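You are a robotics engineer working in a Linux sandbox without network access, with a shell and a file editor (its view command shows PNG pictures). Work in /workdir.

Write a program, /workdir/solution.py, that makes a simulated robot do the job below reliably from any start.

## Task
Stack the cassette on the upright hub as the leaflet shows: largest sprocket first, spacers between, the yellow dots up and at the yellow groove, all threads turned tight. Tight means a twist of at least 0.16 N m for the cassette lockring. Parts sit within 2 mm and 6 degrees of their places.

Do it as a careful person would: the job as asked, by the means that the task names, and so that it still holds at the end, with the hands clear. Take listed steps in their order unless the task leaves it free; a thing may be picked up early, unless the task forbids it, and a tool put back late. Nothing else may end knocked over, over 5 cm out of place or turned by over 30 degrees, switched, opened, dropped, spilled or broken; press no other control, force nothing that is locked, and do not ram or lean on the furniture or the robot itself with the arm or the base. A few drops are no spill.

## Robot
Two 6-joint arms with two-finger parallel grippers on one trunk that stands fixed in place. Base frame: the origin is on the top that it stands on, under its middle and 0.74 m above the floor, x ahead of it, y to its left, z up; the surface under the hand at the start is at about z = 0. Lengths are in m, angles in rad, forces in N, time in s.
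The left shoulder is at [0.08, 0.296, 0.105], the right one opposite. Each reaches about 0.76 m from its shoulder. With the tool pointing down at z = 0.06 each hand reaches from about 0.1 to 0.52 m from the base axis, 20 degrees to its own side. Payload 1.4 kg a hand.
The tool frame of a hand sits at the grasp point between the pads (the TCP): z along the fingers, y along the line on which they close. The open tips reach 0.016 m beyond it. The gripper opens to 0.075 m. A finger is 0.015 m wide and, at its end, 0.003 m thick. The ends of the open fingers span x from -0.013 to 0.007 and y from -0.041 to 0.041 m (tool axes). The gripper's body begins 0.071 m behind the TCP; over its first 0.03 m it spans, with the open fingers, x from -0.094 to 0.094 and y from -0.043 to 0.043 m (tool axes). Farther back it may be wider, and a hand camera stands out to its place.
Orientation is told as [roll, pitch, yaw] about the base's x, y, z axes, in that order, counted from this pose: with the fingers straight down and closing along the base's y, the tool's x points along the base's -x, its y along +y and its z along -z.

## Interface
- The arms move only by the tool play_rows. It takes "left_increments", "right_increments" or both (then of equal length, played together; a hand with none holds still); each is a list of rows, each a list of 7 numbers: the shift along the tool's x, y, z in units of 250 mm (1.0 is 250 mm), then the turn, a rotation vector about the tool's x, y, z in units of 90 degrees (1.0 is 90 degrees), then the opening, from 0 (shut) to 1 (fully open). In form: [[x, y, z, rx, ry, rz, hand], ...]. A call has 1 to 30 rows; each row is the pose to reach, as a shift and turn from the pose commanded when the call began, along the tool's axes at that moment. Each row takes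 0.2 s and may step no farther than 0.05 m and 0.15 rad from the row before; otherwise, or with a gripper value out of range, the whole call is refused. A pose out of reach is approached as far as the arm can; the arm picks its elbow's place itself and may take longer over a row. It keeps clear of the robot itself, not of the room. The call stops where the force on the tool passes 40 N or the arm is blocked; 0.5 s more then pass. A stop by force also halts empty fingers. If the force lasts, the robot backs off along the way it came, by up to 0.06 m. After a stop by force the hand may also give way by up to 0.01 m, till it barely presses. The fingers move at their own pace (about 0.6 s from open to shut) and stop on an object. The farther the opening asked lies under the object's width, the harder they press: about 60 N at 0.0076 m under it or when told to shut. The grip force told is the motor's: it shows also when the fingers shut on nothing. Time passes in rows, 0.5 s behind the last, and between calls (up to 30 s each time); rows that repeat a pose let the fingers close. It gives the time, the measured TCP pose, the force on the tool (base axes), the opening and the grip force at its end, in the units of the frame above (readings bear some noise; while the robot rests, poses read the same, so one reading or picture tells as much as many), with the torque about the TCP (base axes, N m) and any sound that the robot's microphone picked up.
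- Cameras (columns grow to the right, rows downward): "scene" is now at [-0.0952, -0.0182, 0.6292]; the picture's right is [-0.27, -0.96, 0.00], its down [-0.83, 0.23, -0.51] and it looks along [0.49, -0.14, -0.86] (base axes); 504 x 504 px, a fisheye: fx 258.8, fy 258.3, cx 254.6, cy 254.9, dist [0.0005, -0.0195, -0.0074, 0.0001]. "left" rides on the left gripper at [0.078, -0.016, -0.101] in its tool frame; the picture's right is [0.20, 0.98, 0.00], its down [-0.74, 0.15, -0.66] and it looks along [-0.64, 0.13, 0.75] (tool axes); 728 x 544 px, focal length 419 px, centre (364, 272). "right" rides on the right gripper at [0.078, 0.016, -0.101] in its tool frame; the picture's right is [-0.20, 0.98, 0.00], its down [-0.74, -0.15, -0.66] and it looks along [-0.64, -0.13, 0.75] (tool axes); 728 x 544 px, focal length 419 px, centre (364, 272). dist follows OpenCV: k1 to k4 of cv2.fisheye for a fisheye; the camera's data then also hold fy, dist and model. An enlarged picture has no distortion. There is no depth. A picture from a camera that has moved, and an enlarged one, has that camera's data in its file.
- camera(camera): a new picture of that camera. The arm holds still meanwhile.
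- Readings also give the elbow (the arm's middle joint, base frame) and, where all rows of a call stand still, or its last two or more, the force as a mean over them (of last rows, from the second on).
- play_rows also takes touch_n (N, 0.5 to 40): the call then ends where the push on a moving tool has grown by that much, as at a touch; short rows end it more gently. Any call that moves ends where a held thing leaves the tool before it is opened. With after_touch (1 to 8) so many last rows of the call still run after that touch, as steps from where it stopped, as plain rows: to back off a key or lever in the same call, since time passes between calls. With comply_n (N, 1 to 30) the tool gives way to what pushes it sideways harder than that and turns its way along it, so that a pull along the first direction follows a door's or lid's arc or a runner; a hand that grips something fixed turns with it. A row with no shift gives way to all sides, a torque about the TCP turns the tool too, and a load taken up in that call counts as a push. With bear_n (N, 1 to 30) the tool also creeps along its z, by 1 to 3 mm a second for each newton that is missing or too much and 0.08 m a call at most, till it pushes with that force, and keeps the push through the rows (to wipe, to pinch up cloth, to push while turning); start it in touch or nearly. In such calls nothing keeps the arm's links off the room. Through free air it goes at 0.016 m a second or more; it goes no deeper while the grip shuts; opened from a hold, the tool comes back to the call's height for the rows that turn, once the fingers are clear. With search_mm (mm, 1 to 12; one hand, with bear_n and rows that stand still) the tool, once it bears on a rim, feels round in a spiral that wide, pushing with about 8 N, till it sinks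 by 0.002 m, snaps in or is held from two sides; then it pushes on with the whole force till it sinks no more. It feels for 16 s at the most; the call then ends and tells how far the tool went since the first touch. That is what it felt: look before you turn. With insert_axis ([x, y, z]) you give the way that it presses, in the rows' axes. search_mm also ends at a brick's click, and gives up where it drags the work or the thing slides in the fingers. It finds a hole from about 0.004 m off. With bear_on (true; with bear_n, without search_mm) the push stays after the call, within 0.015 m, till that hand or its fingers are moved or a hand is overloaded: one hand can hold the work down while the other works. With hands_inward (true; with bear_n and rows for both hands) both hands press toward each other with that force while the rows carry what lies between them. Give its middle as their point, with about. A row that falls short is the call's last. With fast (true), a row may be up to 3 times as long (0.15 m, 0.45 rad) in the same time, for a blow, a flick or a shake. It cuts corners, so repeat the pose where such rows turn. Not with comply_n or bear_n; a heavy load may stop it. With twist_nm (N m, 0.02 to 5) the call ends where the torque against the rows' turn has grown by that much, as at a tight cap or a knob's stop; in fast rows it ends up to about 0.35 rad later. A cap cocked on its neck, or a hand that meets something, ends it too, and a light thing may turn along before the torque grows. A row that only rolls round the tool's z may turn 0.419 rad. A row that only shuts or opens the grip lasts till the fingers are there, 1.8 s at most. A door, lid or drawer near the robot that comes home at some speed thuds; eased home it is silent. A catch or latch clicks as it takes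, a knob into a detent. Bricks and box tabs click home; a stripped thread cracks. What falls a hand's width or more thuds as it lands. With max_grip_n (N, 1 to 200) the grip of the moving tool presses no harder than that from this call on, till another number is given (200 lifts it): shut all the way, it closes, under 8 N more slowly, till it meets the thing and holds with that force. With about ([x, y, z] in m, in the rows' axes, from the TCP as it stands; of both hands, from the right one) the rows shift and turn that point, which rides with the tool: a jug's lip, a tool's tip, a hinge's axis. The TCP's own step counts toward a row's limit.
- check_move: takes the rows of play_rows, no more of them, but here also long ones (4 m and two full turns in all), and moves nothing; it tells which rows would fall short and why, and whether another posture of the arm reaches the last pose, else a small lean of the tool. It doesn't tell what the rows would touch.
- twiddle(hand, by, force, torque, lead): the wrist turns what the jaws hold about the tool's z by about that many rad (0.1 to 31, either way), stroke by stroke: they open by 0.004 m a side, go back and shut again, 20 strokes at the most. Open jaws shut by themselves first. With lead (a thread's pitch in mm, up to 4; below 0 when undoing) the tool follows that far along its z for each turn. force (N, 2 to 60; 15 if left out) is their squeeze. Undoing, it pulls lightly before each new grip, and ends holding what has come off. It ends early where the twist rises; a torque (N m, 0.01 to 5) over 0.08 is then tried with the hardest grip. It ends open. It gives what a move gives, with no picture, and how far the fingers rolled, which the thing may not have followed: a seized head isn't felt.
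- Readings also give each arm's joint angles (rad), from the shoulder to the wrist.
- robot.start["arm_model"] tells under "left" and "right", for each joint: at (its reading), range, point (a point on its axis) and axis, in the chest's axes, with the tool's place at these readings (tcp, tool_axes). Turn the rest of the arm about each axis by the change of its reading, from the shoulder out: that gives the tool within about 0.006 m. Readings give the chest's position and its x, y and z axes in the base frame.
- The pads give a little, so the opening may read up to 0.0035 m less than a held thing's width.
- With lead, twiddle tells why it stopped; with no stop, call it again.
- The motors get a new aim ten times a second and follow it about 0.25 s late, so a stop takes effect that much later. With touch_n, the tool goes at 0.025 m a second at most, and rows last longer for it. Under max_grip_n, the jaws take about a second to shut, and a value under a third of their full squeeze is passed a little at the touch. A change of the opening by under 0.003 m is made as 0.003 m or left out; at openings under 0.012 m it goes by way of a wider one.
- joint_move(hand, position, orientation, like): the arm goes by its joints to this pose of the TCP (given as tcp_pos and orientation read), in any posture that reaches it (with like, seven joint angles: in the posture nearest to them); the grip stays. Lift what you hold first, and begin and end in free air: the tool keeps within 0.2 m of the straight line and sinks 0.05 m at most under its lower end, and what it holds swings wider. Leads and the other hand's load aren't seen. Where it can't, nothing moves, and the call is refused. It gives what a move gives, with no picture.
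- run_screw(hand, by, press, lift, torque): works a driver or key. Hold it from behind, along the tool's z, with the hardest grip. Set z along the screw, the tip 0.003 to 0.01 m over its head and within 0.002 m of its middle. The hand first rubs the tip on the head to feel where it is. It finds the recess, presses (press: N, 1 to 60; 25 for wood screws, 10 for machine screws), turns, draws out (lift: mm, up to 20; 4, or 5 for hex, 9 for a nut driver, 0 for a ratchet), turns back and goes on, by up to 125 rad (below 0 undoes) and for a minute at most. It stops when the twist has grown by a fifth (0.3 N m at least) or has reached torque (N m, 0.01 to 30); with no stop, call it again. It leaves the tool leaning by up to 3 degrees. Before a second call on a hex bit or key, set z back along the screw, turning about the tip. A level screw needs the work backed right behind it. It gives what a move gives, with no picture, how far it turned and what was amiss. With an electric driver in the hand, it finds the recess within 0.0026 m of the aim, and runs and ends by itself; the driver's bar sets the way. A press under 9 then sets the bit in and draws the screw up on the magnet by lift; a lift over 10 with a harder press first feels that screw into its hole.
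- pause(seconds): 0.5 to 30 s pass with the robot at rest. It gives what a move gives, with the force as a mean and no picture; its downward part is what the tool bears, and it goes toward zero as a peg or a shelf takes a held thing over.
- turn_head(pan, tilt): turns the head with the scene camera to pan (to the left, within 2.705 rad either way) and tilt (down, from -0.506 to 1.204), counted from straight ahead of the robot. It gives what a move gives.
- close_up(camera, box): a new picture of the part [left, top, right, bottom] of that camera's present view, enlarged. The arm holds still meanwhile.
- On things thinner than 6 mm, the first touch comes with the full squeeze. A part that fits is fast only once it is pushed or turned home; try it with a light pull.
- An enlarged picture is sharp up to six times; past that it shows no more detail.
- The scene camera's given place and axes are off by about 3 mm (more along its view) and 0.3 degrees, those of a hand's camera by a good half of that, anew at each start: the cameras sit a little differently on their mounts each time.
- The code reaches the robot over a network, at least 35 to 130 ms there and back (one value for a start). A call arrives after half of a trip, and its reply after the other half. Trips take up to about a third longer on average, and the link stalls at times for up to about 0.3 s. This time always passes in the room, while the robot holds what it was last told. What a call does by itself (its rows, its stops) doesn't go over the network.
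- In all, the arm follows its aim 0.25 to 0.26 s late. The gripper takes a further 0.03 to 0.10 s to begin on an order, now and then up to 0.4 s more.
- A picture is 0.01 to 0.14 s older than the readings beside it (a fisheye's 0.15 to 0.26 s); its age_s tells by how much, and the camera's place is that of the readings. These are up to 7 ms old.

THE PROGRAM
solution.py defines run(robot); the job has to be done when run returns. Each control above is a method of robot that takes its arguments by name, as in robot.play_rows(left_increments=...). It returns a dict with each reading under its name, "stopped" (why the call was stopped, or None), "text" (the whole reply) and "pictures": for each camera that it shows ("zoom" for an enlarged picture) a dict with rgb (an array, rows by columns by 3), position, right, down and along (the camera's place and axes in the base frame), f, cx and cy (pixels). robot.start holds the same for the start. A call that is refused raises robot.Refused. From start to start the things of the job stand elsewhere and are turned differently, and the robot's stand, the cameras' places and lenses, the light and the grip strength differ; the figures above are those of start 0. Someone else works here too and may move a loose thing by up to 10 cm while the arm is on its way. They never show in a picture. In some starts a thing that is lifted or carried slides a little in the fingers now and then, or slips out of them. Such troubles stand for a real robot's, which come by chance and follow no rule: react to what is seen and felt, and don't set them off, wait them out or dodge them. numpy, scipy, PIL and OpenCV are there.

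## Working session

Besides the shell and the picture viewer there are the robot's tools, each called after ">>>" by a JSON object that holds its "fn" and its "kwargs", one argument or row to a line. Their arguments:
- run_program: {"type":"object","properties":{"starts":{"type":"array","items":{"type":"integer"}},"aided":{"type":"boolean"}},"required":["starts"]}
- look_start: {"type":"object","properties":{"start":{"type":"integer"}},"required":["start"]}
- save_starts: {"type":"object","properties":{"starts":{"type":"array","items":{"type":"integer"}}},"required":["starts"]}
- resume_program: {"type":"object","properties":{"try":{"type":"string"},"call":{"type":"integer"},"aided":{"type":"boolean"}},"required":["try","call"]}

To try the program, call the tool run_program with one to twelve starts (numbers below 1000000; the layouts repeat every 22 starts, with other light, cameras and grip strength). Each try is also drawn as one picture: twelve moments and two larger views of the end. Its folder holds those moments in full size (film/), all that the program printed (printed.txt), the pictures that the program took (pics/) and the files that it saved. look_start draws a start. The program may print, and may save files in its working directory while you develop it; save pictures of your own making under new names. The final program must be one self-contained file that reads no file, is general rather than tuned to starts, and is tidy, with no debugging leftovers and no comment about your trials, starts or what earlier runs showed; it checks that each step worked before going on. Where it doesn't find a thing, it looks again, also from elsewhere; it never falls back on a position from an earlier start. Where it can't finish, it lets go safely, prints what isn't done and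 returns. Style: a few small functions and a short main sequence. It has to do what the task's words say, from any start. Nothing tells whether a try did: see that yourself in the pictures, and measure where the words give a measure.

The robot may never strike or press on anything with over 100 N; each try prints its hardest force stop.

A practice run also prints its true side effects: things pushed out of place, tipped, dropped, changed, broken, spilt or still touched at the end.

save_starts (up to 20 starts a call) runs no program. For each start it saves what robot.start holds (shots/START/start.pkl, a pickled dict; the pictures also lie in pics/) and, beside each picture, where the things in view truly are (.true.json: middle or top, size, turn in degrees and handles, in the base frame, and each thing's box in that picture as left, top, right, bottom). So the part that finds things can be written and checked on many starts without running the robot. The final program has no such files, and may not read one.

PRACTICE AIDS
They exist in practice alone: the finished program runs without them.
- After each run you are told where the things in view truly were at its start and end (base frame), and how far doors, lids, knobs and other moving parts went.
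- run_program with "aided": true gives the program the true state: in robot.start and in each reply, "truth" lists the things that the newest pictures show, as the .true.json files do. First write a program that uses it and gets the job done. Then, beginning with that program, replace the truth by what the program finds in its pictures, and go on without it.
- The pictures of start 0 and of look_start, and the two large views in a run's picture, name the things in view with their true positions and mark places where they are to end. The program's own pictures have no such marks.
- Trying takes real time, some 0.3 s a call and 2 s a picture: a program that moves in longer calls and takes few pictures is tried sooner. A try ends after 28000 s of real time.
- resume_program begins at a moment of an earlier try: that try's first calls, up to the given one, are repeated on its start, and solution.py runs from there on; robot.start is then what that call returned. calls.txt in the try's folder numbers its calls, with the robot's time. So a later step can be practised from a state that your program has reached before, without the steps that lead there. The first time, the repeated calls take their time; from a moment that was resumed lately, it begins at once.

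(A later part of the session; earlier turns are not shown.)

```bash
cd /workdir && cat src/c_see.py src/d_models.py
```

```text
# ---------------------------------------------------------------- fitting edge models to pictures

TINTS = {"light": [[0.33, 0.34, 0.33]], "dark": [[-0.33, -0.34, -0.33]], "yellow": [[0.5, 0.5, -1]],
         "blue": [[-1, 0, 1]], "red": [[1, -1, 0]], "any": 0.7 * np.eye(3)}


def camera_pose(picture):
    u, _, v = np.linalg.svd(np.c_[picture["right"], picture["down"], picture["along"]])
    return pose(picture["position"], u @ v)


def pixels(picture, points):
    """Where points, given in the camera's axes, show in a picture."""
    xy = points[..., :2] / np.maximum(points[..., 2:], 1e-3)
    if "dist" in picture:
        r = norm(xy, axis=-1, keepdims=True) + 1e-9
        xy = xy / r * np.arctan(r) * np.polyval([*picture["dist"][::-1], 1], np.arctan(r) ** 2)
    focal, centre = np.float32([[picture["f"], picture.get("fy", picture["f"])], [picture["cx"], picture["cy"]]])
    return xy * focal + centre - 0.5


def enlarge(robot, camera, picture, place, point, size):
    seen = apply(inv(place), np.array([point]))[0]
    shape = np.array(picture["rgb"].shape[1::-1], float)
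    half = min(picture["f"] * size / norm(seen) / shape[1], 1) * shape / 2
    middle = np.clip(pixels(picture, seen) + 0.5, half, shape - half)
    box = [float(v) for v in (*(middle - half), *(middle + half))]
    return robot.close_up(camera=camera, box=box)["pictures"]["zoom"]


def sample(image, spots):
    spots = spots.astype(np.float32)
    values = cv2.remap(image, spots[..., 0], spots[..., 1], cv2.INTER_LINEAR, borderMode=cv2.BORDER_REPLICATE)
    return values.reshape(*spots.shape[:2], -1)


class View:
    """A picture and the pose of its camera."""

    def __init__(self, picture, place=None):
        self.picture, self.place = picture, camera_pose(picture) if place is None else place
        self.smooth = cv2.GaussianBlur(picture["rgb"].astype(np.float32), (0, 0), 0.8) / 255
        self.tints = {}

    def tint(self, name):
        if name not in self.tints:
            self.tints[name] = self.smooth @ np.float32(TINTS[name]).T
        return self.tints[name]

    def pixels(self, points):
        return pixels(self.picture, apply(inv(self.place), points))

    def shows(self, spots):
        return ((spots > 2) & (spots < np.array(self.smooth.shape[1::-1]) - 3)).all(-1)

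    def scale(self, T):
        return self.picture["f"] / norm(T[:3, 3] - self.place[:3, 3])

    def at_height(self, T, height):
        """T, shifted along the line of sight to that height."""
        sight = T[:3, 3] - self.place[:3, 3]
        return moved(T, sight * (height - T[2, 3]) / sight[2])

    def outline(self, edges, T):
        """The edge points that count from here, their pixels and their outward normals in the picture."""
        points, along, out = edges((inv(T) @ self.place)[:3, 3])
        spots, ahead, outside = (self.pixels(apply(T, points + 1e-4 * step)) for step in (0, along, out))
        normals = unit(ahead - spots)[:, ::-1] * [-1, 1]
        return points, spots, normals * np.sign(((outside - spots) * normals).sum(1))[:, None]

    def contrast(self, name, spots, across):
        step = sample(self.tint(name), spots - across) - sample(self.tint(name), spots + across)
        return (norm(step, axis=-1) if name == "any" else step[..., 0]) * self.shows(spots)

    def ranked(self, model, T, poses, blur):
        """The poses near T, in the order of how well the model's edges lie on edges in the picture."""
        score = 0
        for name, edges in model:
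            points, _, normals = self.outline(edges, T)
            if len(points):
                spots = pixels(self.picture, apply(np.float32(inv(self.place) @ poses), np.float32(points)))
                score += np.clip(self.contrast(name, spots, normals * max(1.5, blur * self.scale(T))), -0.05, 0.12).sum(1)
        return poses[np.argsort(-score)]

    def slide(self, model, T, reach):
        """Shifts T across the line of sight to where the model matches best."""
        shifts = np.stack(grid(*[np.linspace(-reach, reach, 41)] * 2), -1)
        return self.ranked(model, T, moved(T, shifts[norm(shifts, axis=1) <= reach] @ self.place[:3, :2].T), reach / 20)[0]

    def find(self, mark, model, guess, reach, spread):
        """Finds a mark of the model within reach of the guess, then the pose round it that fits best."""
        T = self.slide(mark, guess, reach)
        sight, starts = unit(T[:3, 3] - self.place[:3, 3]), T[None]
        for size, pinned in ((1, mark), (0.3, model)):
            pivots = pose(RANDOM.choice(self.outline(pinned[0][1], T)[0], 2000))
            depths = size * RANDOM.normal(size=2000) / norm(sight @ T[:3, :3] / spread[:3])
            turns = twist(RANDOM.normal(size=(2000, 6)) * np.r_[0.0003, 0.0003, 0.0003, size * np.array(spread[3:])])
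            tries = moved(RANDOM.choice(starts, 2000) @ pivots, np.outer(depths, sight)) @ turns @ inv(pivots)
            starts = self.ranked(model, T, tries, 0.0007)[:40]
        return max((self.fit(model, start, spread, T) for start in starts[:3]), key=lambda fit: fit.share)

    def probe(self, name, edges, T, reach):
        """For each edge point: how far off the picture's edge lies, how that changes with T, a weight and a tolerance."""
        points, spots, normals = self.outline(edges, T)
        if not len(points):
            return np.zeros(0), np.zeros((0, 6)), np.zeros(0), np.zeros(0)
        rates = np.stack([((self.pixels(apply(T, points + 1e-4 * e)) - spots) * normals).sum(1) for e in (X, Y, Z)], 1) * 1e4
        span = int(max(3, reach * self.scale(T)))
        steps = np.arange(-span, span + 1)
        slope = self.contrast(name, spots[:, None] + normals[:, None] * steps[:, None], normals[:, None]) / 2
        best = np.argmax(slope * (1 - 0.5 * (steps / span) ** 2), 1)
        inner = np.clip(best, 1, 2 * span - 1)
        a, b, c = (slope[np.arange(len(best)), inner + i] for i in (-1, 0, 1))
        off = steps[inner] + np.clip((a - c) / (2 * (a - 2 * b + c) - 1e-9), -1, 1)
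        weight = ((best == inner) & (b > 0.008)) * np.minimum(b / 0.03, 1)
        return off, np.c_[rates, np.cross(points, rates)], weight, np.full(len(off), max(1, span / 4))

    def fit(self, model, T, spread, guess=None):
        """The pose near T at which the model fits, within about spread (m and rad, in its own axes) of the guess."""
        guess, prior = T if guess is None else guess, np.diag(1 / np.square(spread))
        for reach in np.repeat((0.002, 0.0012, 0.0007, 0.0004), 2):
            off, rates, weight, tolerance = map(np.concatenate, zip(*[self.probe(*part, T, reach) for part in model]))
            change, pull = np.zeros(6), prior @ untwist(inv(guess) @ T)
            for _ in range(5):
                trust = weight / (1 + ((off - rates @ change) / tolerance) ** 2) ** 2 / tolerance**2
                firmness = rates.T @ (rates * trust[:, None]) + prior
                change = np.linalg.solve(firmness, rates.T @ (trust * off) - pull)
            T = T @ twist(change)
        return Fit(T, np.mean((weight > 0) & (abs(off - rates @ change) < 1)), firmness)


class Fit:
    """A fitted pose, the share of the model's edges that lie on edges in the picture, and the pose's firmness."""

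    def __init__(self, place, share, firmness):
        self.place, self.share, self.firmness = place, share, firmness


# ---------------------------------------------------------------- the things' shapes
# A model lists (tint, edges); edges(eye) gives points, directions and normals that point away from the tint.

TEETH = (36, 32, 28, 24, 21, 18, 16, 14, 12, 11)
PLATE, SPACER, COLLAR = 0.0016, 0.00235, 0.0018
SHOULDER, HUB_HEIGHT = -0.0376, 0.162
SLOT_PITCH, RACK_FLOOR = 0.0383, 0.012
RACK_HALF, BOARD_HALF = (0.13, 0.065), (0.115, 0.175)
# Places on the board, from its middle: x points from the sprockets' row to the spacers.
SPROCKET_PEGS = {14: (-0.071, 0.132, 0.025), 12: (-0.071, 0.042, 0.025), 11: (-0.071, -0.043, 0.025)}
LOCKRING_PEG = (-0.071, -0.128, 0.028)
SPACER_PEGS = [(0.011, 0.108 - 0.072 * i, 0.0272) for i in range(4)] + [(0.081, 0.144 - 0.072 * i, 0.0272) for i in range(5)]


def tip_radius(teeth):
    return 0.00635 / np.sin(np.pi / teeth) + 0.0019


def polar(radius, angle):
    return np.stack([radius * np.cos(angle), radius * np.sin(angle), 0 * angle], -1)


def circle(radius, count, inward=False):
    out = polar(1, np.arange(count) * 2 * np.pi / count)
    return radius * out, -out if inward else out


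def polygon(corners):
    points, along, _ = lines([(a, b, Z) for a, b in zip(corners, np.roll(corners, -1, 0))], 0.0015)(None)
    return points, np.cross(along, Z)


def toothed_rim(teeth):
    tip, corners = tip_radius(teeth), []
    for angle in np.pi / 2 + np.arange(teeth) * 2 * np.pi / teeth:
        corners += [*apply(turn(Z, angle), np.array([(tip, -0.00165, 0), (tip, 0.00165, 0)]))]
        gullet = (tip - 0.0019) * X + polar(0.00395, np.radians(np.linspace(242, 118, 7)))
        corners += [*apply(turn(Z, angle + np.pi / teeth), gullet)]
    return polygon(corners)


def splined_bore():
    angles = np.radians(np.add.outer(40 * np.arange(9), (-4, 4, 16, 24))).ravel()
    return polar(np.tile((0.0165, 0.0165, 0.0176, 0.0176), 9), angles), polar(-1, angles)


def lines(segments, step=0.001):
    rows = []
    for a, b, out in np.array(segments, float).reshape(-1, 3, 3):
        count = max(1, int(norm(b - a) / step))
        rows += [(a + (b - a) * (i + 0.5) / count, unit(b - a), out) for i in range(count)]
    edges = tuple(np.array(rows).reshape(-1, 3, 3).swapaxes(0, 1))
    return lambda eye: edges


def wall(loop, top, bottom, hide=False):
    """The outline of an upright wall along a loop; with hide, only where it faces away from the eye."""
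    points, out = loop

    def edges(eye):
        facing = ((eye - points) * out).sum(1) > 0
        heights = np.where(facing == (eye[2] > top), bottom, top)
        keep = ~(facing & hide)
        return (points + np.outer(heights, Z))[keep], np.cross(Z, out)[keep], out[keep]
    return edges


def plate(loop, half):
    """The edges of a plate's face, and those of its other face where they show."""
    points, out = loop

    def edges(eye):
        facing, face = ((eye - points) * out).sum(1) > 0, np.sign(eye[2]) * half * Z
        normals = np.r_[out, out[facing]]
        return np.r_[points + face, points[facing] - face], np.cross(Z, normals), normals
    return edges


def bevelled(loop, height, bevel):
    points, out = loop

    def edges(eye):
        beyond = ((eye - points) * out).sum(1) < height - eye[2]
        return points + height * Z - bevel * np.where(beyond[:, None], out, Z), np.cross(Z, out), out
    return edges


def placed(model, T):
    def move(edges):
        def moved_edges(eye):
            points, along, out = edges(apply(inv(T), eye[None])[0])
            return apply(T, points), along @ T[:3, :3].T, out @ T[:3, :3].T
        return moved_edges
    return [(name, move(edges)) for name, edges in model]


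def beside_hub(model, top):
    """Without the edges that the hub hides, which stands that far out of the part."""
    def trimmed(edges):
        def shown_edges(eye):
            points, along, out = edges(eye)
            sight = points[:, None] + (eye - points)[:, None] * np.linspace(0.2, 1, 5)[:, None] * top / eye[2]
            keep = norm(sight[..., :2], axis=-1).min(1) > 0.0178
            return points[keep], along[keep], out[keep]
        return shown_edges
    return [(name, trimmed(edges)) for name, edges in model] if top > 0.002 else model


def sprocket_model(teeth, up=np.zeros(3)):
    """x points to the yellow dot, z out of the dot's face. Standing in the rack, only the side that is up shows."""
    def shown(points, out, outside=0.0):
        keep = (points @ up > -0.01) & (norm(points, axis=1) > outside)
        return points[keep], out[keep]

    if teeth == 11:
        edges = [plate(shown(*toothed_rim(teeth), 0.021), PLATE / 2), wall(splined_bore(), COLLAR, COLLAR),
                 wall(circle(0.0203, 50), COLLAR, COLLAR)]
    else:
        edges = [plate(shown(*loop), PLATE / 2) for loop in (toothed_rim(teeth), splined_bore())]
    return [("any", outline) for outline in edges] + dot_model(teeth)


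def dot_model(teeth):
    place, size = {11: (0.0187, 0.0015), 12: (0.0193, 0.0017)}.get(teeth, (0.0205, 0.00225))
    return placed([("yellow", wall(circle(size, 16), 0, 0))], pose([place, 0, COLLAR if teeth == 11 else PLATE / 2]))


def spacer_model():
    return [("blue", wall(circle(0.0205, 90), SPACER / 2, -SPACER / 2)),
            ("blue", wall(circle(0.0178, 70, True), SPACER / 2, -SPACER / 2, True))]


def lockring_model():
    """Its frame lies in the middle of its knurled head."""
    knurl = polygon(polar(np.tile((0.02, 0.0192), 48), np.arange(96) * np.pi / 48))
    return [("red", wall(knurl, 0.002, -0.002)), ("red", wall(circle(0.0115, 60, True), 0.0017, -0.002, True))]


def cap_model():
    """The hub's frame lies in the middle of its top, with x toward the yellow groove."""
    return [("light", bevelled(circle(0.00955, 60), -0.001, 0.00047)),
            ("light", bevelled(circle(0.00595, 40, True), -0.001, 0.00047))]


def hub_model(bare=0.036):
    """The hub's top and that much of its splines."""
    def flanks(eye):
        out = polar(1, np.arctan2(eye[1], eye[0]) + np.arccos(0.01722 / norm(eye[:2])) * np.array([1, -1]))
        return lines([(0.01722 * u - 0.004 * Z, 0.01722 * u - min(bare, 0.02) * Z, u) for u in out])(eye)

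    def rim(eye):
        points, along, out = wall(circle(0.01497, 80, True), 0, 0)(eye)
        far = ((eye - points) * out).sum(1) > 0
        return points[far], along[far], out[far]

    def groove(eye):
        sides = [s for s in (1, -1) if s * eye[1] < 0.4 * norm(eye[:2])]
        return lines([((0.01605, s * 0.00262, -0.001), (0.01605, s * 0.00262, 0.002 - bare), s * Y) for s in sides])(eye)

    return cap_model() + [("light", rim)] + [("yellow", groove), ("any", flanks)] * (bare > 0.008)


def finger_model(width):
    segments = []
    for s in (1, -1):
        y = s * width / 2
        segments += [((0.006, y + s * 0.00276, 0.013), (0.006, y + s * 0.0058, -0.004), s * Y),
                     ((-0.00537, y, 0.0149), (-0.01793, y, 0.001), Z - X), ((0.002, y, 0.01492), (-0.006, y, 0.01492), Z)]
        segments += [((0.006, y + s * 0.0003, 0.0142), (0.006, y + s * 0.0024, 0.0142), Z)] * 3
    return [("dark", lines(segments, 0.0007))]


class Part:
    """A sprocket, a spacer or the lockring. seat is the height of its middle in the hub's frame once it is stacked."""

    def __init__(self, name, model, radius, seat, teeth=0, peg=None):
        self.name, self.model, self.radius, self.seat, self.teeth = name, model, radius, seat, teeth
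        self.mark = dot_model(teeth) if teeth else model
        self.peg = None if peg is None else pose(peg) @ turn(Z, np.pi * (teeth > 0))
        self.threaded, self.rolled = seat > 0, 0.0

    def fits(self, width):
        """Whether fingers that read this width hold the part."""
        return 0.0003 < width < 0.003 if self.peg is None else abs(width + 0.0012 - 2 * self.radius) < 0.003

    def disc(self, T):
        return Solid(T, [0, 0, PLATE / 2], self.radius)

    def balls(self):
        rings = np.arange(self.radius - 0.007, 0.01, -0.022)
        return np.array([(*point, 0.01) for r in rings for point in circle(r, int(r / 0.0035) + 2)[0]])


def cassette():
    """The parts in the order in which they go on the hub."""
    parts = []
    for i, teeth in enumerate(TEETH):
        bottom = SHOULDER + i * (PLATE + SPACER)
        if i:
            parts.append(Part(f"spacer {i}", spacer_model(), 0.0205, bottom - SPACER / 2, peg=SPACER_PEGS[i - 1]))
        parts.append(Part(f"the {teeth} tooth sprocket", sprocket_model(teeth), tip_radius(teeth), bottom + PLATE / 2,
                          teeth, SPROCKET_PEGS.get(teeth)))
    return parts + [Part("the lockring", lockring_model(), 0.02, 0.00255, peg=LOCKRING_PEG)]
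```

```bash
cd /workdir && cat src/e_survey.py src/f_bench.py src/g_plan.py
```

```text
# ---------------------------------------------------------------- the bench, seen from the head

CELL = 0.004
GROUND = np.stack(np.meshgrid(np.arange(-0.12, 0.76, CELL), np.arange(-1.04, 0.72, CELL), 0, indexing="ij"), -1)[:, :, 0]


def colours(view, height):
    """Maps of the bench at that height: where it shows mat, wood, paper and yellow."""
    spots = view.pixels(GROUND + height * Z)
    rgb = sample(view.smooth, spots) * view.shows(spots)[..., None]
    total = rgb.sum(-1) + 0.02
    red, green, blue = np.moveaxis(rgb, -1, 0) / total
    mat = green - red > 0.035
    return {"mat": mat, "wood": (red - green > 0.03) & (red - green < 0.2) & (green - blue > 0.045),
            "paper": (total > 1.7 * np.median(total[mat])) & (abs(red - blue) < 0.09) & ~mat,
            "yellow": (np.minimum(red, green) - blue) * total}


def find_plank(wood, half, open_end=0.0):
    """The pose of the wooden rectangle with these half sizes, and how well it fits.

    That much of its far end may be hidden."""
    span = np.arange(-60, 61) * CELL
    spots = np.stack(np.meshgrid(span, span, 0, indexing="ij"), -1)[:, :, 0]
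    found = []
    for angle in np.radians(np.arange(-50, 50, 1.5)):
        local = apply(turn(Z, -angle), spots)
        out = (abs(local[..., :2]) - half).max(-1)
        shown = local[..., 0] < half[0] - open_end if open_end else True
        border = shown * np.clip(-out / CELL * 2, -1, 1) * (abs(out) < 0.014)
        pattern = border / abs(border).sum() + 0.5 * (out < 0) / (out < 0).sum()
        score = cv2.filter2D(wood.astype(np.float32), -1, pattern.astype(np.float32), borderType=cv2.BORDER_CONSTANT)
        best = np.unravel_index(score.argmax(), score.shape)
        found.append((pose(GROUND[best]) @ turn(Z, angle), score[best]))
    return max(found, key=lambda candidate: candidate[1])


def yellow_spots(view, count=8):
    """Places where the hub may stand: thin yellow marks at the height of its groove."""
    yellow = colours(view, HUB_HEIGHT - 0.018)["yellow"]
    ridge = ndimage.gaussian_filter(yellow, 1) - ndimage.maximum_filter(ndimage.minimum_filter(yellow, 4), 8)
    ridge[(ridge < ndimage.maximum_filter(ridge, 9)) | (GROUND[..., 0] < 0.12)] = -1
    return GROUND.reshape(-1, 3)[np.argsort(-ridge.ravel())[:count]] + (0.016, 0, HUB_HEIGHT)


class Clutter:
    """Whatever else stands on the bench: leaflets that lean back, and things up to a hand's width high."""

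    def __init__(self, view, known):
        low = colours(view, 0.05)
        other = ~low["mat"] & ~low["wood"] & (GROUND[..., 0] > 0.2)
        paper = colours(view, 0)["paper"] & (GROUND[..., 0] > 0.2)
        eye = view.place[:3, 3]
        for mask, level_of_map in ((other, 0.05), (paper, 0)):
            heights = (np.arange(0, 0.19, 0.015) - level_of_map) / (eye[2] - level_of_map)
            spots = GROUND[mask] + level_of_map * Z
            sight = spots[:, None] + heights[:, None] * (eye - spots)[:, None]
            sight = np.concatenate([sight, np.full(sight.shape[:2] + (1,), 0.02)], -1)
            mask[mask] = np.min([solid.gap(sight) for solid in known], 0) > 0
        paper = ndimage.binary_opening(paper, iterations=2)
        behind = np.cumsum(np.maximum.accumulate(paper), 0) * CELL
        height = np.maximum(0.11 * ndimage.binary_opening(other, iterations=2), np.minimum(1.9 * behind, 0.28))
        filled = height[::2, ::2, None] > np.arange(0.004, 0.45, 2 * CELL)
        self.distance = ndimage.distance_transform_edt(~filled) * 2 * CELL - CELL

    def gap(self, balls):
        cells = np.moveaxis((balls[..., :3] - GROUND[0, 0] - 0.004 * Z) / (2 * CELL), -1, 0)
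        return (ndimage.map_coordinates(self.distance, cells, order=1, mode="nearest") - balls[..., 3]).min(-1)


class Bench:
    """Where the things are and how far the work has got."""

    def __init__(self, robot):
        self.robot = robot
        self.hub = self.rack = self.board = self.clutter = self.picture = None
        self.parts = cassette()
        self.racked, self.stacked = [part for part in self.parts if part.peg is None], []
        self.arms = left, right = Arm(robot, "left", self.obstacles), Arm(robot, "right", self.obstacles)
        left.other, right.other = right, left

    def slot(self, part):
        """The pose that a sprocket has in the rack with its dot at the top."""
        place = [(3 - TEETH.index(part.teeth)) * SLOT_PITCH, 0, RACK_FLOOR + part.radius - 0.0003]
        return self.rack @ pose(place) @ turn(Y, -np.pi / 2)

    def note_racked(self, part, T):
        """Takes the rack's place and a sprocket's roll from that sprocket's pose."""
        part.rolled = -np.arctan2(T[2, 1], T[2, 0])
        self.rack = turn(Z, np.arctan2(-T[1, 2], -T[0, 2]))
        self.rack = moved(self.rack, T[:3, 3] - self.slot(part)[:3, 3])

    def things(self):
        solids = [("hub", post(self.hub[:3, 3], 0.0175, 0, HUB_HEIGHT)),
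                  ("flange", post(self.hub[:3, 3], 0.035, 0, HUB_HEIGHT + SHOULDER - 0.006)),
                  ("foot", Solid(lifted(self.hub, -HUB_HEIGHT), [0.055, 0.055, 0.01])),
                  ("rack", Solid(self.rack, [*RACK_HALF, 0.028])), ("board", Solid(self.board, [*BOARD_HALF, 0.03]))]
        solids += [(part.name, part.disc(self.slot(part))) for part in self.racked]
        return solids + [("hub", part.disc(lifted(self.hub, part.seat))) for part in self.stacked if part.teeth]

    def obstacles(self):
        room = [("room", Solid(pose(place), [9, 9, 9])) for place in (-9 * Z, 9.7 * X, 9.82 * Y)]
        if self.clutter is None:
            return room + [("unknown", Solid(pose(0.63 * X), [0.5, 9, 0.18]))]
        return room + [("clutter", self.clutter)] + self.things()

    def hub_model(self):
        """What shows of the hub, with the topmost sprocket on it."""
        top = [part for part in self.stacked if part.teeth][-1:]
        rims = [placed(beside_hub(part.model[:1], -part.seat), pose(part.seat * Z))[0] for part in top]
        return hub_model(-self.stacked[-1].seat - SPACER / 2 if top else 0.036) + rims

    def look(self, point=None, size=None):
        """A picture from the head, enlarged to a square of that size round the point."""
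        if point is None:
            self.picture = self.robot.camera(camera="scene")["pictures"]["scene"]
            return View(self.picture)
        return View(enlarge(self.robot, "scene", self.picture, camera_pose(self.picture), point, size))

    def find_hub(self, view):
        for spot in yellow_spots(view):
            close, model = self.look(spot, 0.19), hub_model()
            fit = close.fit(model, close.slide(model, pose(spot) @ turn(Z, np.pi), 0.025), [0.01] * 3 + [0.001] * 3)
            fit = close.fit(model, close.at_height(fit.place, HUB_HEIGHT), [0.01, 0.01, 0.0001, 0.001, 0.001, 0.003])
            if fit.share > 0.55:
                return fit.place
        return None

    def survey(self):
        """Finds hub, rack and board, turning the head if need be."""
        self.arms[0].park()
        self.arms[1].park(OUT_OF_SIGHT)
        for pan in (-0.3, -0.8, 0.2):
            self.robot.turn_head(pan=pan, tilt=1.0)
            self.robot.pause(seconds=0.5)
            view = self.look()
            wood = colours(view, 0.012)["wood"]
            (rack, rack_match), (board, board_match) = find_plank(wood, RACK_HALF, 0.06), find_plank(wood, BOARD_HALF)
            self.hub = self.find_hub(view) if self.hub is None else self.hub
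            self.rack, self.board = rack if rack_match > 0.6 else self.rack, board if board_match > 0.6 else self.board
            if not any(thing is None for thing in (self.hub, self.rack, self.board)):
                self.clutter = Clutter(view, [solid for _, solid in self.things()])
                return
        raise Trouble("hub, rack and board were not all found")


# ---------------------------------------------------------------- choosing grips (tool poses in a part's frame)

ENOUGH_ROOM, LEAST_ROOM, WORTHLESS = 0.02, 0.005, -0.11
PINCH_DEPTH, PINCH_OPENING = 0.014, 0.02
STEP = np.radians(5)
ANGLES, SKEWS, SLOT_LEANS = STEP * np.arange(-26, 27), 3 * STEP * np.arange(-7, 8), (0, 0.12, -0.12)
LEANS, AROUND = np.radians([15, 20, 25, 30, 35, 40]), np.radians(np.arange(-180, 180, 10))
STROKE = np.radians(np.arange(0, 140, 10))
HOVER, HIGH_HOVER = 0.024, 0.04


def least_room(arm, poses, width, near):
    return np.minimum(arm.room(arm.inverse(np.array(poses)), width, [near]).min(0), ENOUGH_ROOM)


def worth(room):
    return room + 30 * np.minimum(room - LEAST_ROOM, 0)


def best(values):
    return np.unravel_index(values.argmax(), values.shape)


def pinch(part, angle, skew, side):
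    """A grip on a sprocket's faces; the hand comes from angle, and the tips lie skew farther round the rim."""
    back, across = polar(1, angle), np.multiply.outer(side, Z)
    axes = np.stack([np.cross(back, across), across, -back], -1)
    return pose(polar(part.radius - PINCH_DEPTH, angle + skew) + 0.016 * back, axes)


def drawn_back(part, grip):
    """The pose in which the fingers of a pinch have just left the sprocket."""
    way = unit((grip @ pose(0.016 * Z))[..., :3, 3] * (1, 1, 0))
    corner = apply(grip, np.array([(0.007, 0, 0.016), (-0.005, 0, 0.016), (-0.02, 0, 0), (-0.04, 0, -0.025)]))
    ahead = (corner * way[..., None, :]).sum(-1)
    inside = np.maximum((part.radius + 0.012) ** 2 - (corner**2).sum(-1) + ahead**2, 0)
    return moved(grip, way * (np.sqrt(inside) - ahead * (inside > 0)).max(-1)[..., None])


def out_of_slot(part, lean, share=1.0):
    """Lifts a sprocket, in its slot's axes, by that share of the way out; leaning it lets the wrist reach higher."""
    bottom = -part.radius * X
    return pose(bottom + np.multiply.outer(share, 0.021 * X)) @ turn(Y, lean * np.square(share)) @ pose(-bottom)


def room_to_lift(arm, part, slot, grips):
    """For each of the leans."""
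    return np.array([least_room(arm, [slot @ out_of_slot(part, lean) @ grips], PLATE, part.name) - 0.03 * abs(lean)
                     for lean in SLOT_LEANS])


def pinch_rooms(bench, arm, part):
    """All pinches (by skew, side and angle) and the room that they leave in the slot, on the way out and at the hub."""
    skew, side, angle = np.meshgrid(SKEWS, (1, -1), ANGLES, indexing="ij")
    grips, slot, low = pinch(part, angle, skew, side), bench.slot(part), lifted(bench.hub, part.seat + 0.005)
    away = drawn_back(part, grips)
    in_slot = least_room(arm, [slot @ grips, slot @ away], PINCH_OPENING, part.name)
    at_hub = least_room(arm, [lifted(bench.hub, HIGH_HOVER) @ grips, low @ grips, low @ away], 0.006, "hub")
    return grips, in_slot, np.minimum(in_slot, room_to_lift(arm, part, slot, grips).max(0)), at_hub


def plan_pinch(bench, part):
    """The next thing to do with a sprocket in the rack: an arm, a pinch in the slot's axes and a turn.

    With no turn the sprocket goes to the hub. Else it has to be turned in its slot first, since no
    hand can both take it out and put it on with the dot at the groove."""
    rooms = [(arm, *pinch_rooms(bench, arm, part)) for arm in bench.arms]
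    rolls = np.subtract.outer(ANGLES, ANGLES) - part.rolled
    effort = np.where(abs(rolls) > STEP / 2, 0.005 + 0.003 * abs(rolls), 0) + 0.003 * SKEWS[:, None, None, None] ** 2
    ways = []
    for arm, grips, _, out, at_hub in rooms:
        value = worth(np.minimum(out[..., :, None], at_hub[..., None, :])) - effort
        ways.append((value.max(), arm, grips[best(value)[:3]], rolls[best(value)[2:]]))
    value, arm, grip, needed = max(ways, key=lambda way: way[0])
    if value < WORTHLESS:
        raise Trouble(f"no hand can take {part.name} from the rack to the hub")
    return (arm, grip, 0) if abs(needed) <= STEP / 2 else plan_roll(part, rooms, needed)


def plan_roll(part, rooms, needed):
    strokes = []
    for (arm, grips, in_slot, _, _), steps in itertools.product(rooms, range(1, int(abs(needed) / STEP) + 2)):
        room = np.lib.stride_tricks.sliding_window_view(in_slot, steps + 1, -1).min(-1)
        angle = min(steps * STEP, abs(needed))
        value = worth(room) - 0.001 * SKEWS[:, None, None] ** 2 + 0.03 * angle / abs(needed)
        skew, side, first = best(value)
        strokes.append((value.max(), arm, grips[skew, side, first + steps * (needed < 0)], np.sign(needed) * angle))
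    value, arm, grip, angle = max(strokes, key=lambda stroke: stroke[0])
    if value < WORTHLESS:
        raise Trouble(f"no hand can turn {part.name} in its slot")
    return arm, grip, angle


def edge_grip(angle, lean, below):
    """A grip across a flat part's rim with the fingers' lower corners, which reach that far below its middle."""
    lean = np.asarray(lean, float)
    inward = np.minimum(below / np.tan(2 * lean), 0.004)
    touch = np.stack([0.006 - below * np.sin(lean) - inward * np.cos(lean), 0 * lean,
                      0.015 - below * np.cos(lean) + inward * np.sin(lean)], -1)
    return turn(Z, angle) @ turn(Y, -lean) @ DOWN @ pose(-touch)


def edge_grips(part):
    """By lean and angle: across two teeth of a sprocket, or beside the rib that carries a ring."""
    below = 0.0025 if part.seat < -0.006 else 0.001 if part.threaded else 0.002
    if not part.teeth:
        return edge_grip(AROUND[part.threaded | (abs(np.sin(AROUND)) < 0.8)], LEANS[:, None], below)
    tips = polar(part.radius, np.pi / 2 + np.arange(part.teeth) * 2 * np.pi / part.teeth)
    across = np.roll(tips, part.teeth // 2, 0)
    first, second = np.r_[tips, across], np.r_[across, tips]
    x, y, _ = (first - second).T
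    return pose((first + second) / 2) @ edge_grip(np.arctan2(-x, y), LEANS[:, None], below)


def wide_enough(part):
    return min(2 * part.radius + 0.014, FULL_OPENING)


def room_at_hub(bench, arm, part, grips):
    return least_room(arm, [lifted(bench.hub, height) @ grips for height in (HOVER + 0.006, part.seat)], wide_enough(part), "hub")


def free_turn(rooms):
    """From the room at each of the clockwise steps of STROKE: how far the hand can go."""
    return STROKE[np.cumprod(np.array(rooms[1:]) > 0.01, 0).sum(0)]


def plan_edge_grip(bench, part):
    """An arm, its grip at the board, and how far a ring is best turned on the way to the hub."""
    grips, peg = edge_grips(part), bench.board @ part.peg
    turns = turn(Z, [0] if part.teeth else AROUND)
    ways = []
    for arm in bench.arms:
        at_peg = least_room(arm, [peg @ grips, lifted(peg, 0.03) @ grips], wide_enough(part), "board")
        at_hub = room_at_hub(bench, arm, part, turns[:, None, None] @ grips)
        value = worth(np.minimum(at_peg, at_hub)) + 0.2 * (at_peg + at_hub) - 0.03 * abs(LEANS[:, None] - LEANS[2])
        value -= 0.001 * sum(norm(arm.inverse(T @ grips)[..., 4:], axis=-1) for T in (peg, bench.hub @ turns[:, None, None]))
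        if part.threaded:
            value += 0.02 * np.sqrt(free_turn([np.roll(at_hub, k, 0) for k in range(len(STROKE))]))
        ways.append((value.max(), arm, grips[best(value)[1:]], turns[best(value)[0]]))
    value, arm, grip, turned = max(ways, key=lambda way: way[0])
    if value < WORTHLESS:
        raise Trouble(f"no hand can take {part.name} from the board to the hub")
    return arm, grip, turned
```

```bash
cd /workdir && cat src/h_rack.py src/i_hub.py
```

```text
# ---------------------------------------------------------------- calibrating an arm

def direction(arm, point, aside, elevation):
    """From the point up toward the arm's shoulder, turned aside by that angle."""
    x, y, _ = arm.base - point
    return polar(np.cos(elevation), np.arctan2(y, x) + aside) + np.sin(elevation) * Z


def fitted_error(arm, hub, sightings):
    def misses(error):
        tools = [links(arm.base + error[6:], q + error[:6])[-1] for q, _, _ in sightings]
        return np.concatenate([weight @ untwist(inv(tool @ seen) @ hub) for tool, (_, seen, weight) in zip(tools, sightings)]
                              + [error / ERROR_SPREAD])
    return optimize.least_squares(misses, arm.error, x_scale=ERROR_SPREAD, loss="soft_l1").x


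def calibrate(bench, arm):
    """Finds the arm's errors from three looks at the hub, so that it has the hub where the head sees it."""
    middle, sightings = bench.hub[:3, 3] - 0.01 * Z, []
    for aside, elevation in ((0, 0.9), (0.9, 0.6), (-0.9, 0.6), (0, 0.5), (0.5, 1.0), (-0.5, 1.0)):
        arm.travel(arm.vantage(middle, direction(arm, middle, aside, elevation), 0.17))
        view = arm.look(middle, 0.09 if sightings else 0.14)
        fit = view.find(cap_model(), hub_model(), bench.hub, 0.03, [0.008] * 3 + [0.03 if sightings else 0.08] * 3)
        if fit.share > 0.5:
            doubt = inv(fit.firmness) + np.diag(np.square([0.0005] * 3 + [0.012] * 3))
            sightings.append((joints(arm.base, arm.reading), inv(arm.tool) @ fit.place, inv(np.linalg.cholesky(doubt))))
            arm.error = fitted_error(arm, bench.hub, sightings)
        if len(sightings) == 3:
            return
    raise Trouble(f"the {arm.hand} camera does not find the hub")


# ---------------------------------------------------------------- taking a sprocket from the rack

def spot_racked(bench, arm, part, guess, near):
    """The pose of a sprocket in its slot, seen from close to the tool pose near."""
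    arm.travel(arm.vantage(guess[:3, 3], bench.rack[:3, :3] @ (-0.5, 0, 1), 0.1 + 1.6 * part.radius, near=near), FULL_OPENING)
    view = arm.look(guess[:3, 3], 2 * part.radius + 0.04)
    fit = view.find(part.mark, sprocket_model(part.teeth, guess[2, :3]), guess, 0.02, [0.006] * 3 + [0.03, 0.03, 0.08])
    if fit.share < 0.48:
        raise Trouble(f"{part.name} is not seen in the rack")
    return fit.place


def pinch_racked(arm, part, slot, grip):
    """Gives the slot's pose as the hand has felt it."""
    arm.travel(slot @ drawn_back(part, grip), PINCH_OPENING)
    arm.move(slot @ grip, 0.012, rest=1)
    arm.settle(slot @ grip, height=0.0012)
    arm.grip(0)
    arm.relax()
    if not part.fits(arm.width):
        raise Trouble(f"the fingers have missed {part.name}")
    return arm.tool @ inv(grip)


def roll_in_slot(arm, part, slot, grip, angle):
    """Turns a pinched sprocket just clear of the slot's floor, and lets it stand again."""
    down = slot @ turn(Z, angle)
    arm.follow([*lifted(slot, 0.005) @ turn(Z, np.linspace(0, angle, int(abs(angle) / 0.1) + 2)) @ grip] + [down @ grip] * 2)
    part.rolled += angle
    arm.grip(PINCH_OPENING)
    arm.move(down @ drawn_back(part, grip), 0.012)


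def lift_from_slot(bench, arm, part, slot, grip):
    lean = SLOT_LEANS[room_to_lift(arm, part, slot, grip).argmax()]
    try:
        arm.follow(slot @ out_of_slot(part, lean, np.arange(1, 6) / 5) @ grip)
        arm.settle(slot @ out_of_slot(part, lean) @ grip, 0.002, 0.002)
    except Trouble:
        arm.move(slot @ grip, 0.005)
        raise
    bench.racked.remove(part)
    arm.part, arm.hold = part, turn(Z, -part.rolled) @ grip


def fetch_racked(bench, part):
    """Gives the arm that holds the sprocket."""
    for _ in range(8):
        arm, grip, angle = plan_pinch(bench, part)
        arm.other.park()
        expected = bench.slot(part) @ turn(Z, part.rolled)
        seen = spot_racked(bench, arm, part, expected, bench.slot(part) @ drawn_back(part, grip))
        bench.note_racked(part, seen)
        if norm(untwist(inv(expected) @ seen) / [0.02, 0.02, 0.02, 0.1, 0.1, 0.06]) > 1:
            continue
        slot = pinch_racked(arm, part, seen @ turn(Z, -part.rolled), grip)
        if not angle:
            lift_from_slot(bench, arm, part, slot, grip)
            return arm
        roll_in_slot(arm, part, slot, grip, angle)
    raise Trouble(f"{part.name} could not be turned in the rack")


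# ---------------------------------------------------------------- taking a part from the board

def spot_pegged(arm, part, guess, reach):
    view = arm.look(guess[:3, 3], 2 * part.radius + 2 * reach)
    fit = view.find(part.mark, part.model, guess, reach, [reach / 4] * 3 + [0.03, 0.03, 0.06])
    if fit.share < 0.45:
        raise Trouble(f"{part.name} is not seen on the board")
    return fit.place


def fetch_pegged(bench, part):
    """Gives the arm that holds the part."""
    arm, grip, turned = plan_edge_grip(bench, part)
    arm.other.park()
    peg = bench.board @ part.peg
    arm.travel(lifted(peg, 0.03) @ grip, wide_enough(part))
    seen = spot_pegged(arm, part, peg, 0.022)
    seen = level(seen) if part.teeth else pose(seen[:3, 3], peg[:3, :3])
    bench.board = moved(bench.board, seen[:3, 3] - peg[:3, 3])
    arm.follow([*line(arm.aim, lifted(seen, 0.008) @ grip, 0.01), *line(lifted(seen, 0.008) @ grip, seen @ grip, 0.004)])
    arm.settle(seen @ grip)
    arm.grip(0)
    arm.relax()
    arm.move(lifted(arm.aim, 0.03), 0.008)
    if not part.fits(arm.width):
        raise Trouble(f"the fingers have missed {part.name}")
    arm.part, arm.hold = part, turned @ grip
    return arm


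# ---------------------------------------------------------------- putting a part on the hub

PUSH, ON_RIM = 0.006, 0.0006


def wiggle(arm, goal, radius, dither, circles):
    """Takes the held part to goal while it circles and turns to and fro, since it sticks under a plain push."""
    share = np.arange(1, 10 * circles + 1) / (10 * circles)
    start, angle = arm.aim @ inv(arm.hold), 2 * np.pi * circles * share
    way = start @ twist(np.outer(np.minimum(share * circles, 1), untwist(inv(start) @ goal)))
    radii = radius * np.sqrt(abs(np.sin(np.pi * share)))
    arm.follow(way @ pose(polar(radii, angle)) @ turn(Z, dither * np.sin(2 * angle)) @ arm.hold)


def height_over(arm, hub):
    return (inv(hub) @ arm.held)[2, 3]


def lower(arm, hub, height):
    """Takes the held part down the hub's axis, and takes up the soft joints' lag on the way."""
    for above in (0.009, 0.005, 0.002, 0):
        arm.move(arm.lag @ lifted(hub, height + above) @ arm.hold, 0.006, rest=1)


def slip_on(arm, hub, depth):
    """Works the held part down the hub to that depth; gives the height that it got to."""
    height, stuck = 0.003, 0
    lower(arm, hub, height)
    lag = arm.lag
    while height > depth and stuck < (3 if -0.004 > height > depth + 0.006 else 1 + (height > -0.004)):
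        wiggle(arm, lag @ lifted(hub, height - PUSH), 0.001 * (1 + stuck), 0.025 + 0.012 * stuck, 1 + stuck)
        before, height = height, height_over(arm, hub)
        stuck = 0 if height < before - 0.002 else stuck + 1
    return height


def find_hub_again(bench, view, reach):
    fit = view.find(cap_model(), bench.hub_model(), bench.hub, reach, [0.004] * 3 + [0.02] * 3)
    if fit.share < 0.35:
        raise Trouble("the hub is not seen")
    return fit.place


def watchers(bench, idle):
    """Ways to look at the hub: from the head and, if it finds a place for that, from the idle hand."""
    top = bench.hub[:3, 3]
    try:
        idle.travel(idle.vantage(top, direction(idle, top, 0, 0.85), 0.3, 0.35))
        error = bench.hub @ inv(find_hub_again(bench, idle.look(top - 0.02 * Z, 0.17), 0.012))
    except Trouble:
        idle.park()
        return [bench.look]

    def look(point, size):
        view = idle.look(point, size)
        return View(view.picture, error @ view.place)
    return [bench.look, look]


def seen_pinch(arm, looks, guess, height_doubt):
    """The hold as the watchers see it; each of them is in doubt about the distance."""
    part, firmness, pull = arm.part, np.diag(np.array([0.01, 0.01, height_doubt, 0.1, 0.1, 0.1]) ** -2), np.zeros(6)
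    for look in looks:
        view = look(guess[:3, 3], 2 * part.radius + 0.05)
        fit = view.find(part.model, part.model, guess, 0.012, [0.003] * 3 + [0.05, 0.05, 0.03])
        if fit.share > 0.4:
            depth = np.r_[0.01 * (inv(guess) @ view.place)[:3, 3], 0, 0, 0]
            weight = inv(inv(fit.firmness) + np.outer(depth, depth) + np.diag(np.repeat([0.0003, 0.005], 3) ** 2))
            firmness, pull = firmness + weight, pull + weight @ untwist(inv(guess) @ fit.place)
    if not pull.any():
        raise Trouble(f"{part.name} is not seen in the hand")
    return inv(guess @ twist(np.linalg.solve(firmness, pull))) @ arm.tool


def put_on_pinched(bench, arm):
    """The hand's own camera sees a pinched sprocket edge on, so the other cameras line it up."""
    part, hub = arm.part, bench.hub
    arm.travel(lifted(hub, HIGH_HOVER) @ arm.hold)
    looks = watchers(bench, arm.other)
    arm.move(arm.lag @ lifted(hub, 0.02) @ arm.hold, rest=2)
    arm.hold = seen_pinch(arm, looks, arm.held, 0.003)
    for _ in range(4):
        height = slip_on(arm, hub, part.seat + 0.005)
        if height < -0.007:
            hold, down = arm.hold, level(arm.held)
            arm.part = None
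            arm.follow(lifted(down, np.array([0.002, 0.004, 0.004])) @ hold, 0.012)
            return arm.move(lifted(down, 0.004) @ drawn_back(part, hold), 0.006)
        arm.move(lifted(arm.aim, PUSH / 2), rest=2)
        arm.hold = seen_pinch(arm, looks, lifted(arm.held, ON_RIM - height_over(arm, hub)), 0.0005)
        arm.move(lifted(arm.aim, 0.014), 0.005)
    raise Trouble(f"{part.name} does not go on the hub")


def line_up(bench, arm):
    """Goes over the hub and looks at it and the held part with the hand's camera; gives the hub's pose."""
    part = arm.part
    arm.travel(lifted(bench.hub, HOVER + 0.006 * part.threaded) @ arm.hold)
    view = arm.look(bench.hub[:3, 3] + 0.008 * Z, 0.11)
    held = view.find(part.mark, part.model, arm.held, 0.005, [0.002] * 3 + [0.04, 0.04, 0.06 if part.teeth else 0.0001])
    if held.share < 0.35:
        raise Trouble(f"{part.name} is not seen in the hand")
    arm.hold = inv(held.place) @ arm.tool
    return find_hub_again(bench, view, 0.012)


def feel_rim(arm, hub):
    """The height that the held part reads when it is set down beside the middle, on the hub's rim."""
    lower(arm, moved(hub, 0.004 * X), 0.004)
    arm.move(lifted(arm.aim, -0.003 - PUSH), 0.003, rest=1)
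    height = height_over(arm, hub)
    arm.move(lifted(arm.aim, 0.014), 0.005)
    return height


def let_go(arm, rise):
    arm.part = None
    arm.relax()
    arm.grip(min(arm.width + 0.008, FULL_OPENING))
    arm.move(lifted(arm.aim, rise), 0.008)


def put_on_by_edge(bench, arm):
    part, hub = arm.part, line_up(bench, arm)
    on = feel_rim(arm, hub) - 0.0013 if part.seat > -0.002 else max(-0.0045, part.seat + 0.002)
    if slip_on(arm, hub, max(on, part.seat + 0.001) if part.seat > -0.002 else part.seat + 0.001) > on:
        raise Trouble(f"{part.name} does not go on the hub")
    let_go(arm, 0.012 - part.seat)


def find_stacked(bench, part):
    """How the part lies on the hub, in the hub's frame."""
    guess, model = lifted(bench.hub, part.seat), beside_hub(part.model, -part.seat)
    view = bench.look(guess[:3, 3], 2 * part.radius + 0.05)
    fit = view.find(model, model, guess, 0.008, [0.002] * 3 + [0.03, 0.03, 0.02])
    if fit.share < 0.35:
        raise Trouble(f"{part.name} is not seen on the hub")
    sight = fit.place[:3, 3] - view.place[:3, 3]
    return inv(bench.hub) @ moved(fit.place, sight * ((bench.hub - fit.place)[:2, 3] @ sight[:2]) / (sight[:2] @ sight[:2]))


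# ---------------------------------------------------------------- the lockring

ON_THREAD, LEAD, TIGHT = 0.008, 0.00106, 0.3


def screw_on(bench, arm):
    pass


# ---------------------------------------------------------------- the job

def start_over(bench):
    """Draws the empty hands back, and looks where things are now."""
    for arm in bench.arms:
        arm.play([arm.aim] * 2, np.clip(arm.width + 0.012, PINCH_OPENING, FULL_OPENING))
        arm.play(line(arm.aim, arm.aim @ pose(-0.04 * Z), 0.01))
    bench.survey()


def lift_off(bench, arm):
    """Takes the held part straight up, if it is at the hub."""
    x, y, z = (inv(bench.hub) @ arm.held)[:3, 3]
    if np.hypot(x, y) < 0.03 and z < HOVER:
        arm.move(lifted(arm.aim, HOVER + PUSH - z), 0.005)
    arm.other.park()


def stack(bench, part):
    fetch, put_on = (fetch_racked, put_on_pinched) if part.peg is None else (fetch_pegged, screw_on if part.threaded else put_on_by_edge)
    arm = retry(4, lambda: fetch(bench, part), lambda: start_over(bench))
    retry(2 if part.peg is None else 6, lambda: put_on(bench, arm), lambda: lift_off(bench, arm))
    bench.stacked.append(part)
    arm.other.park()
    arm.park()
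    return find_stacked(bench, part)


def prepare(bench):
    for arm in bench.arms:
        arm.rise()
    bench.survey()
    for arm in bench.arms[::-1]:
        arm.other.park()
        calibrate(bench, arm)
```

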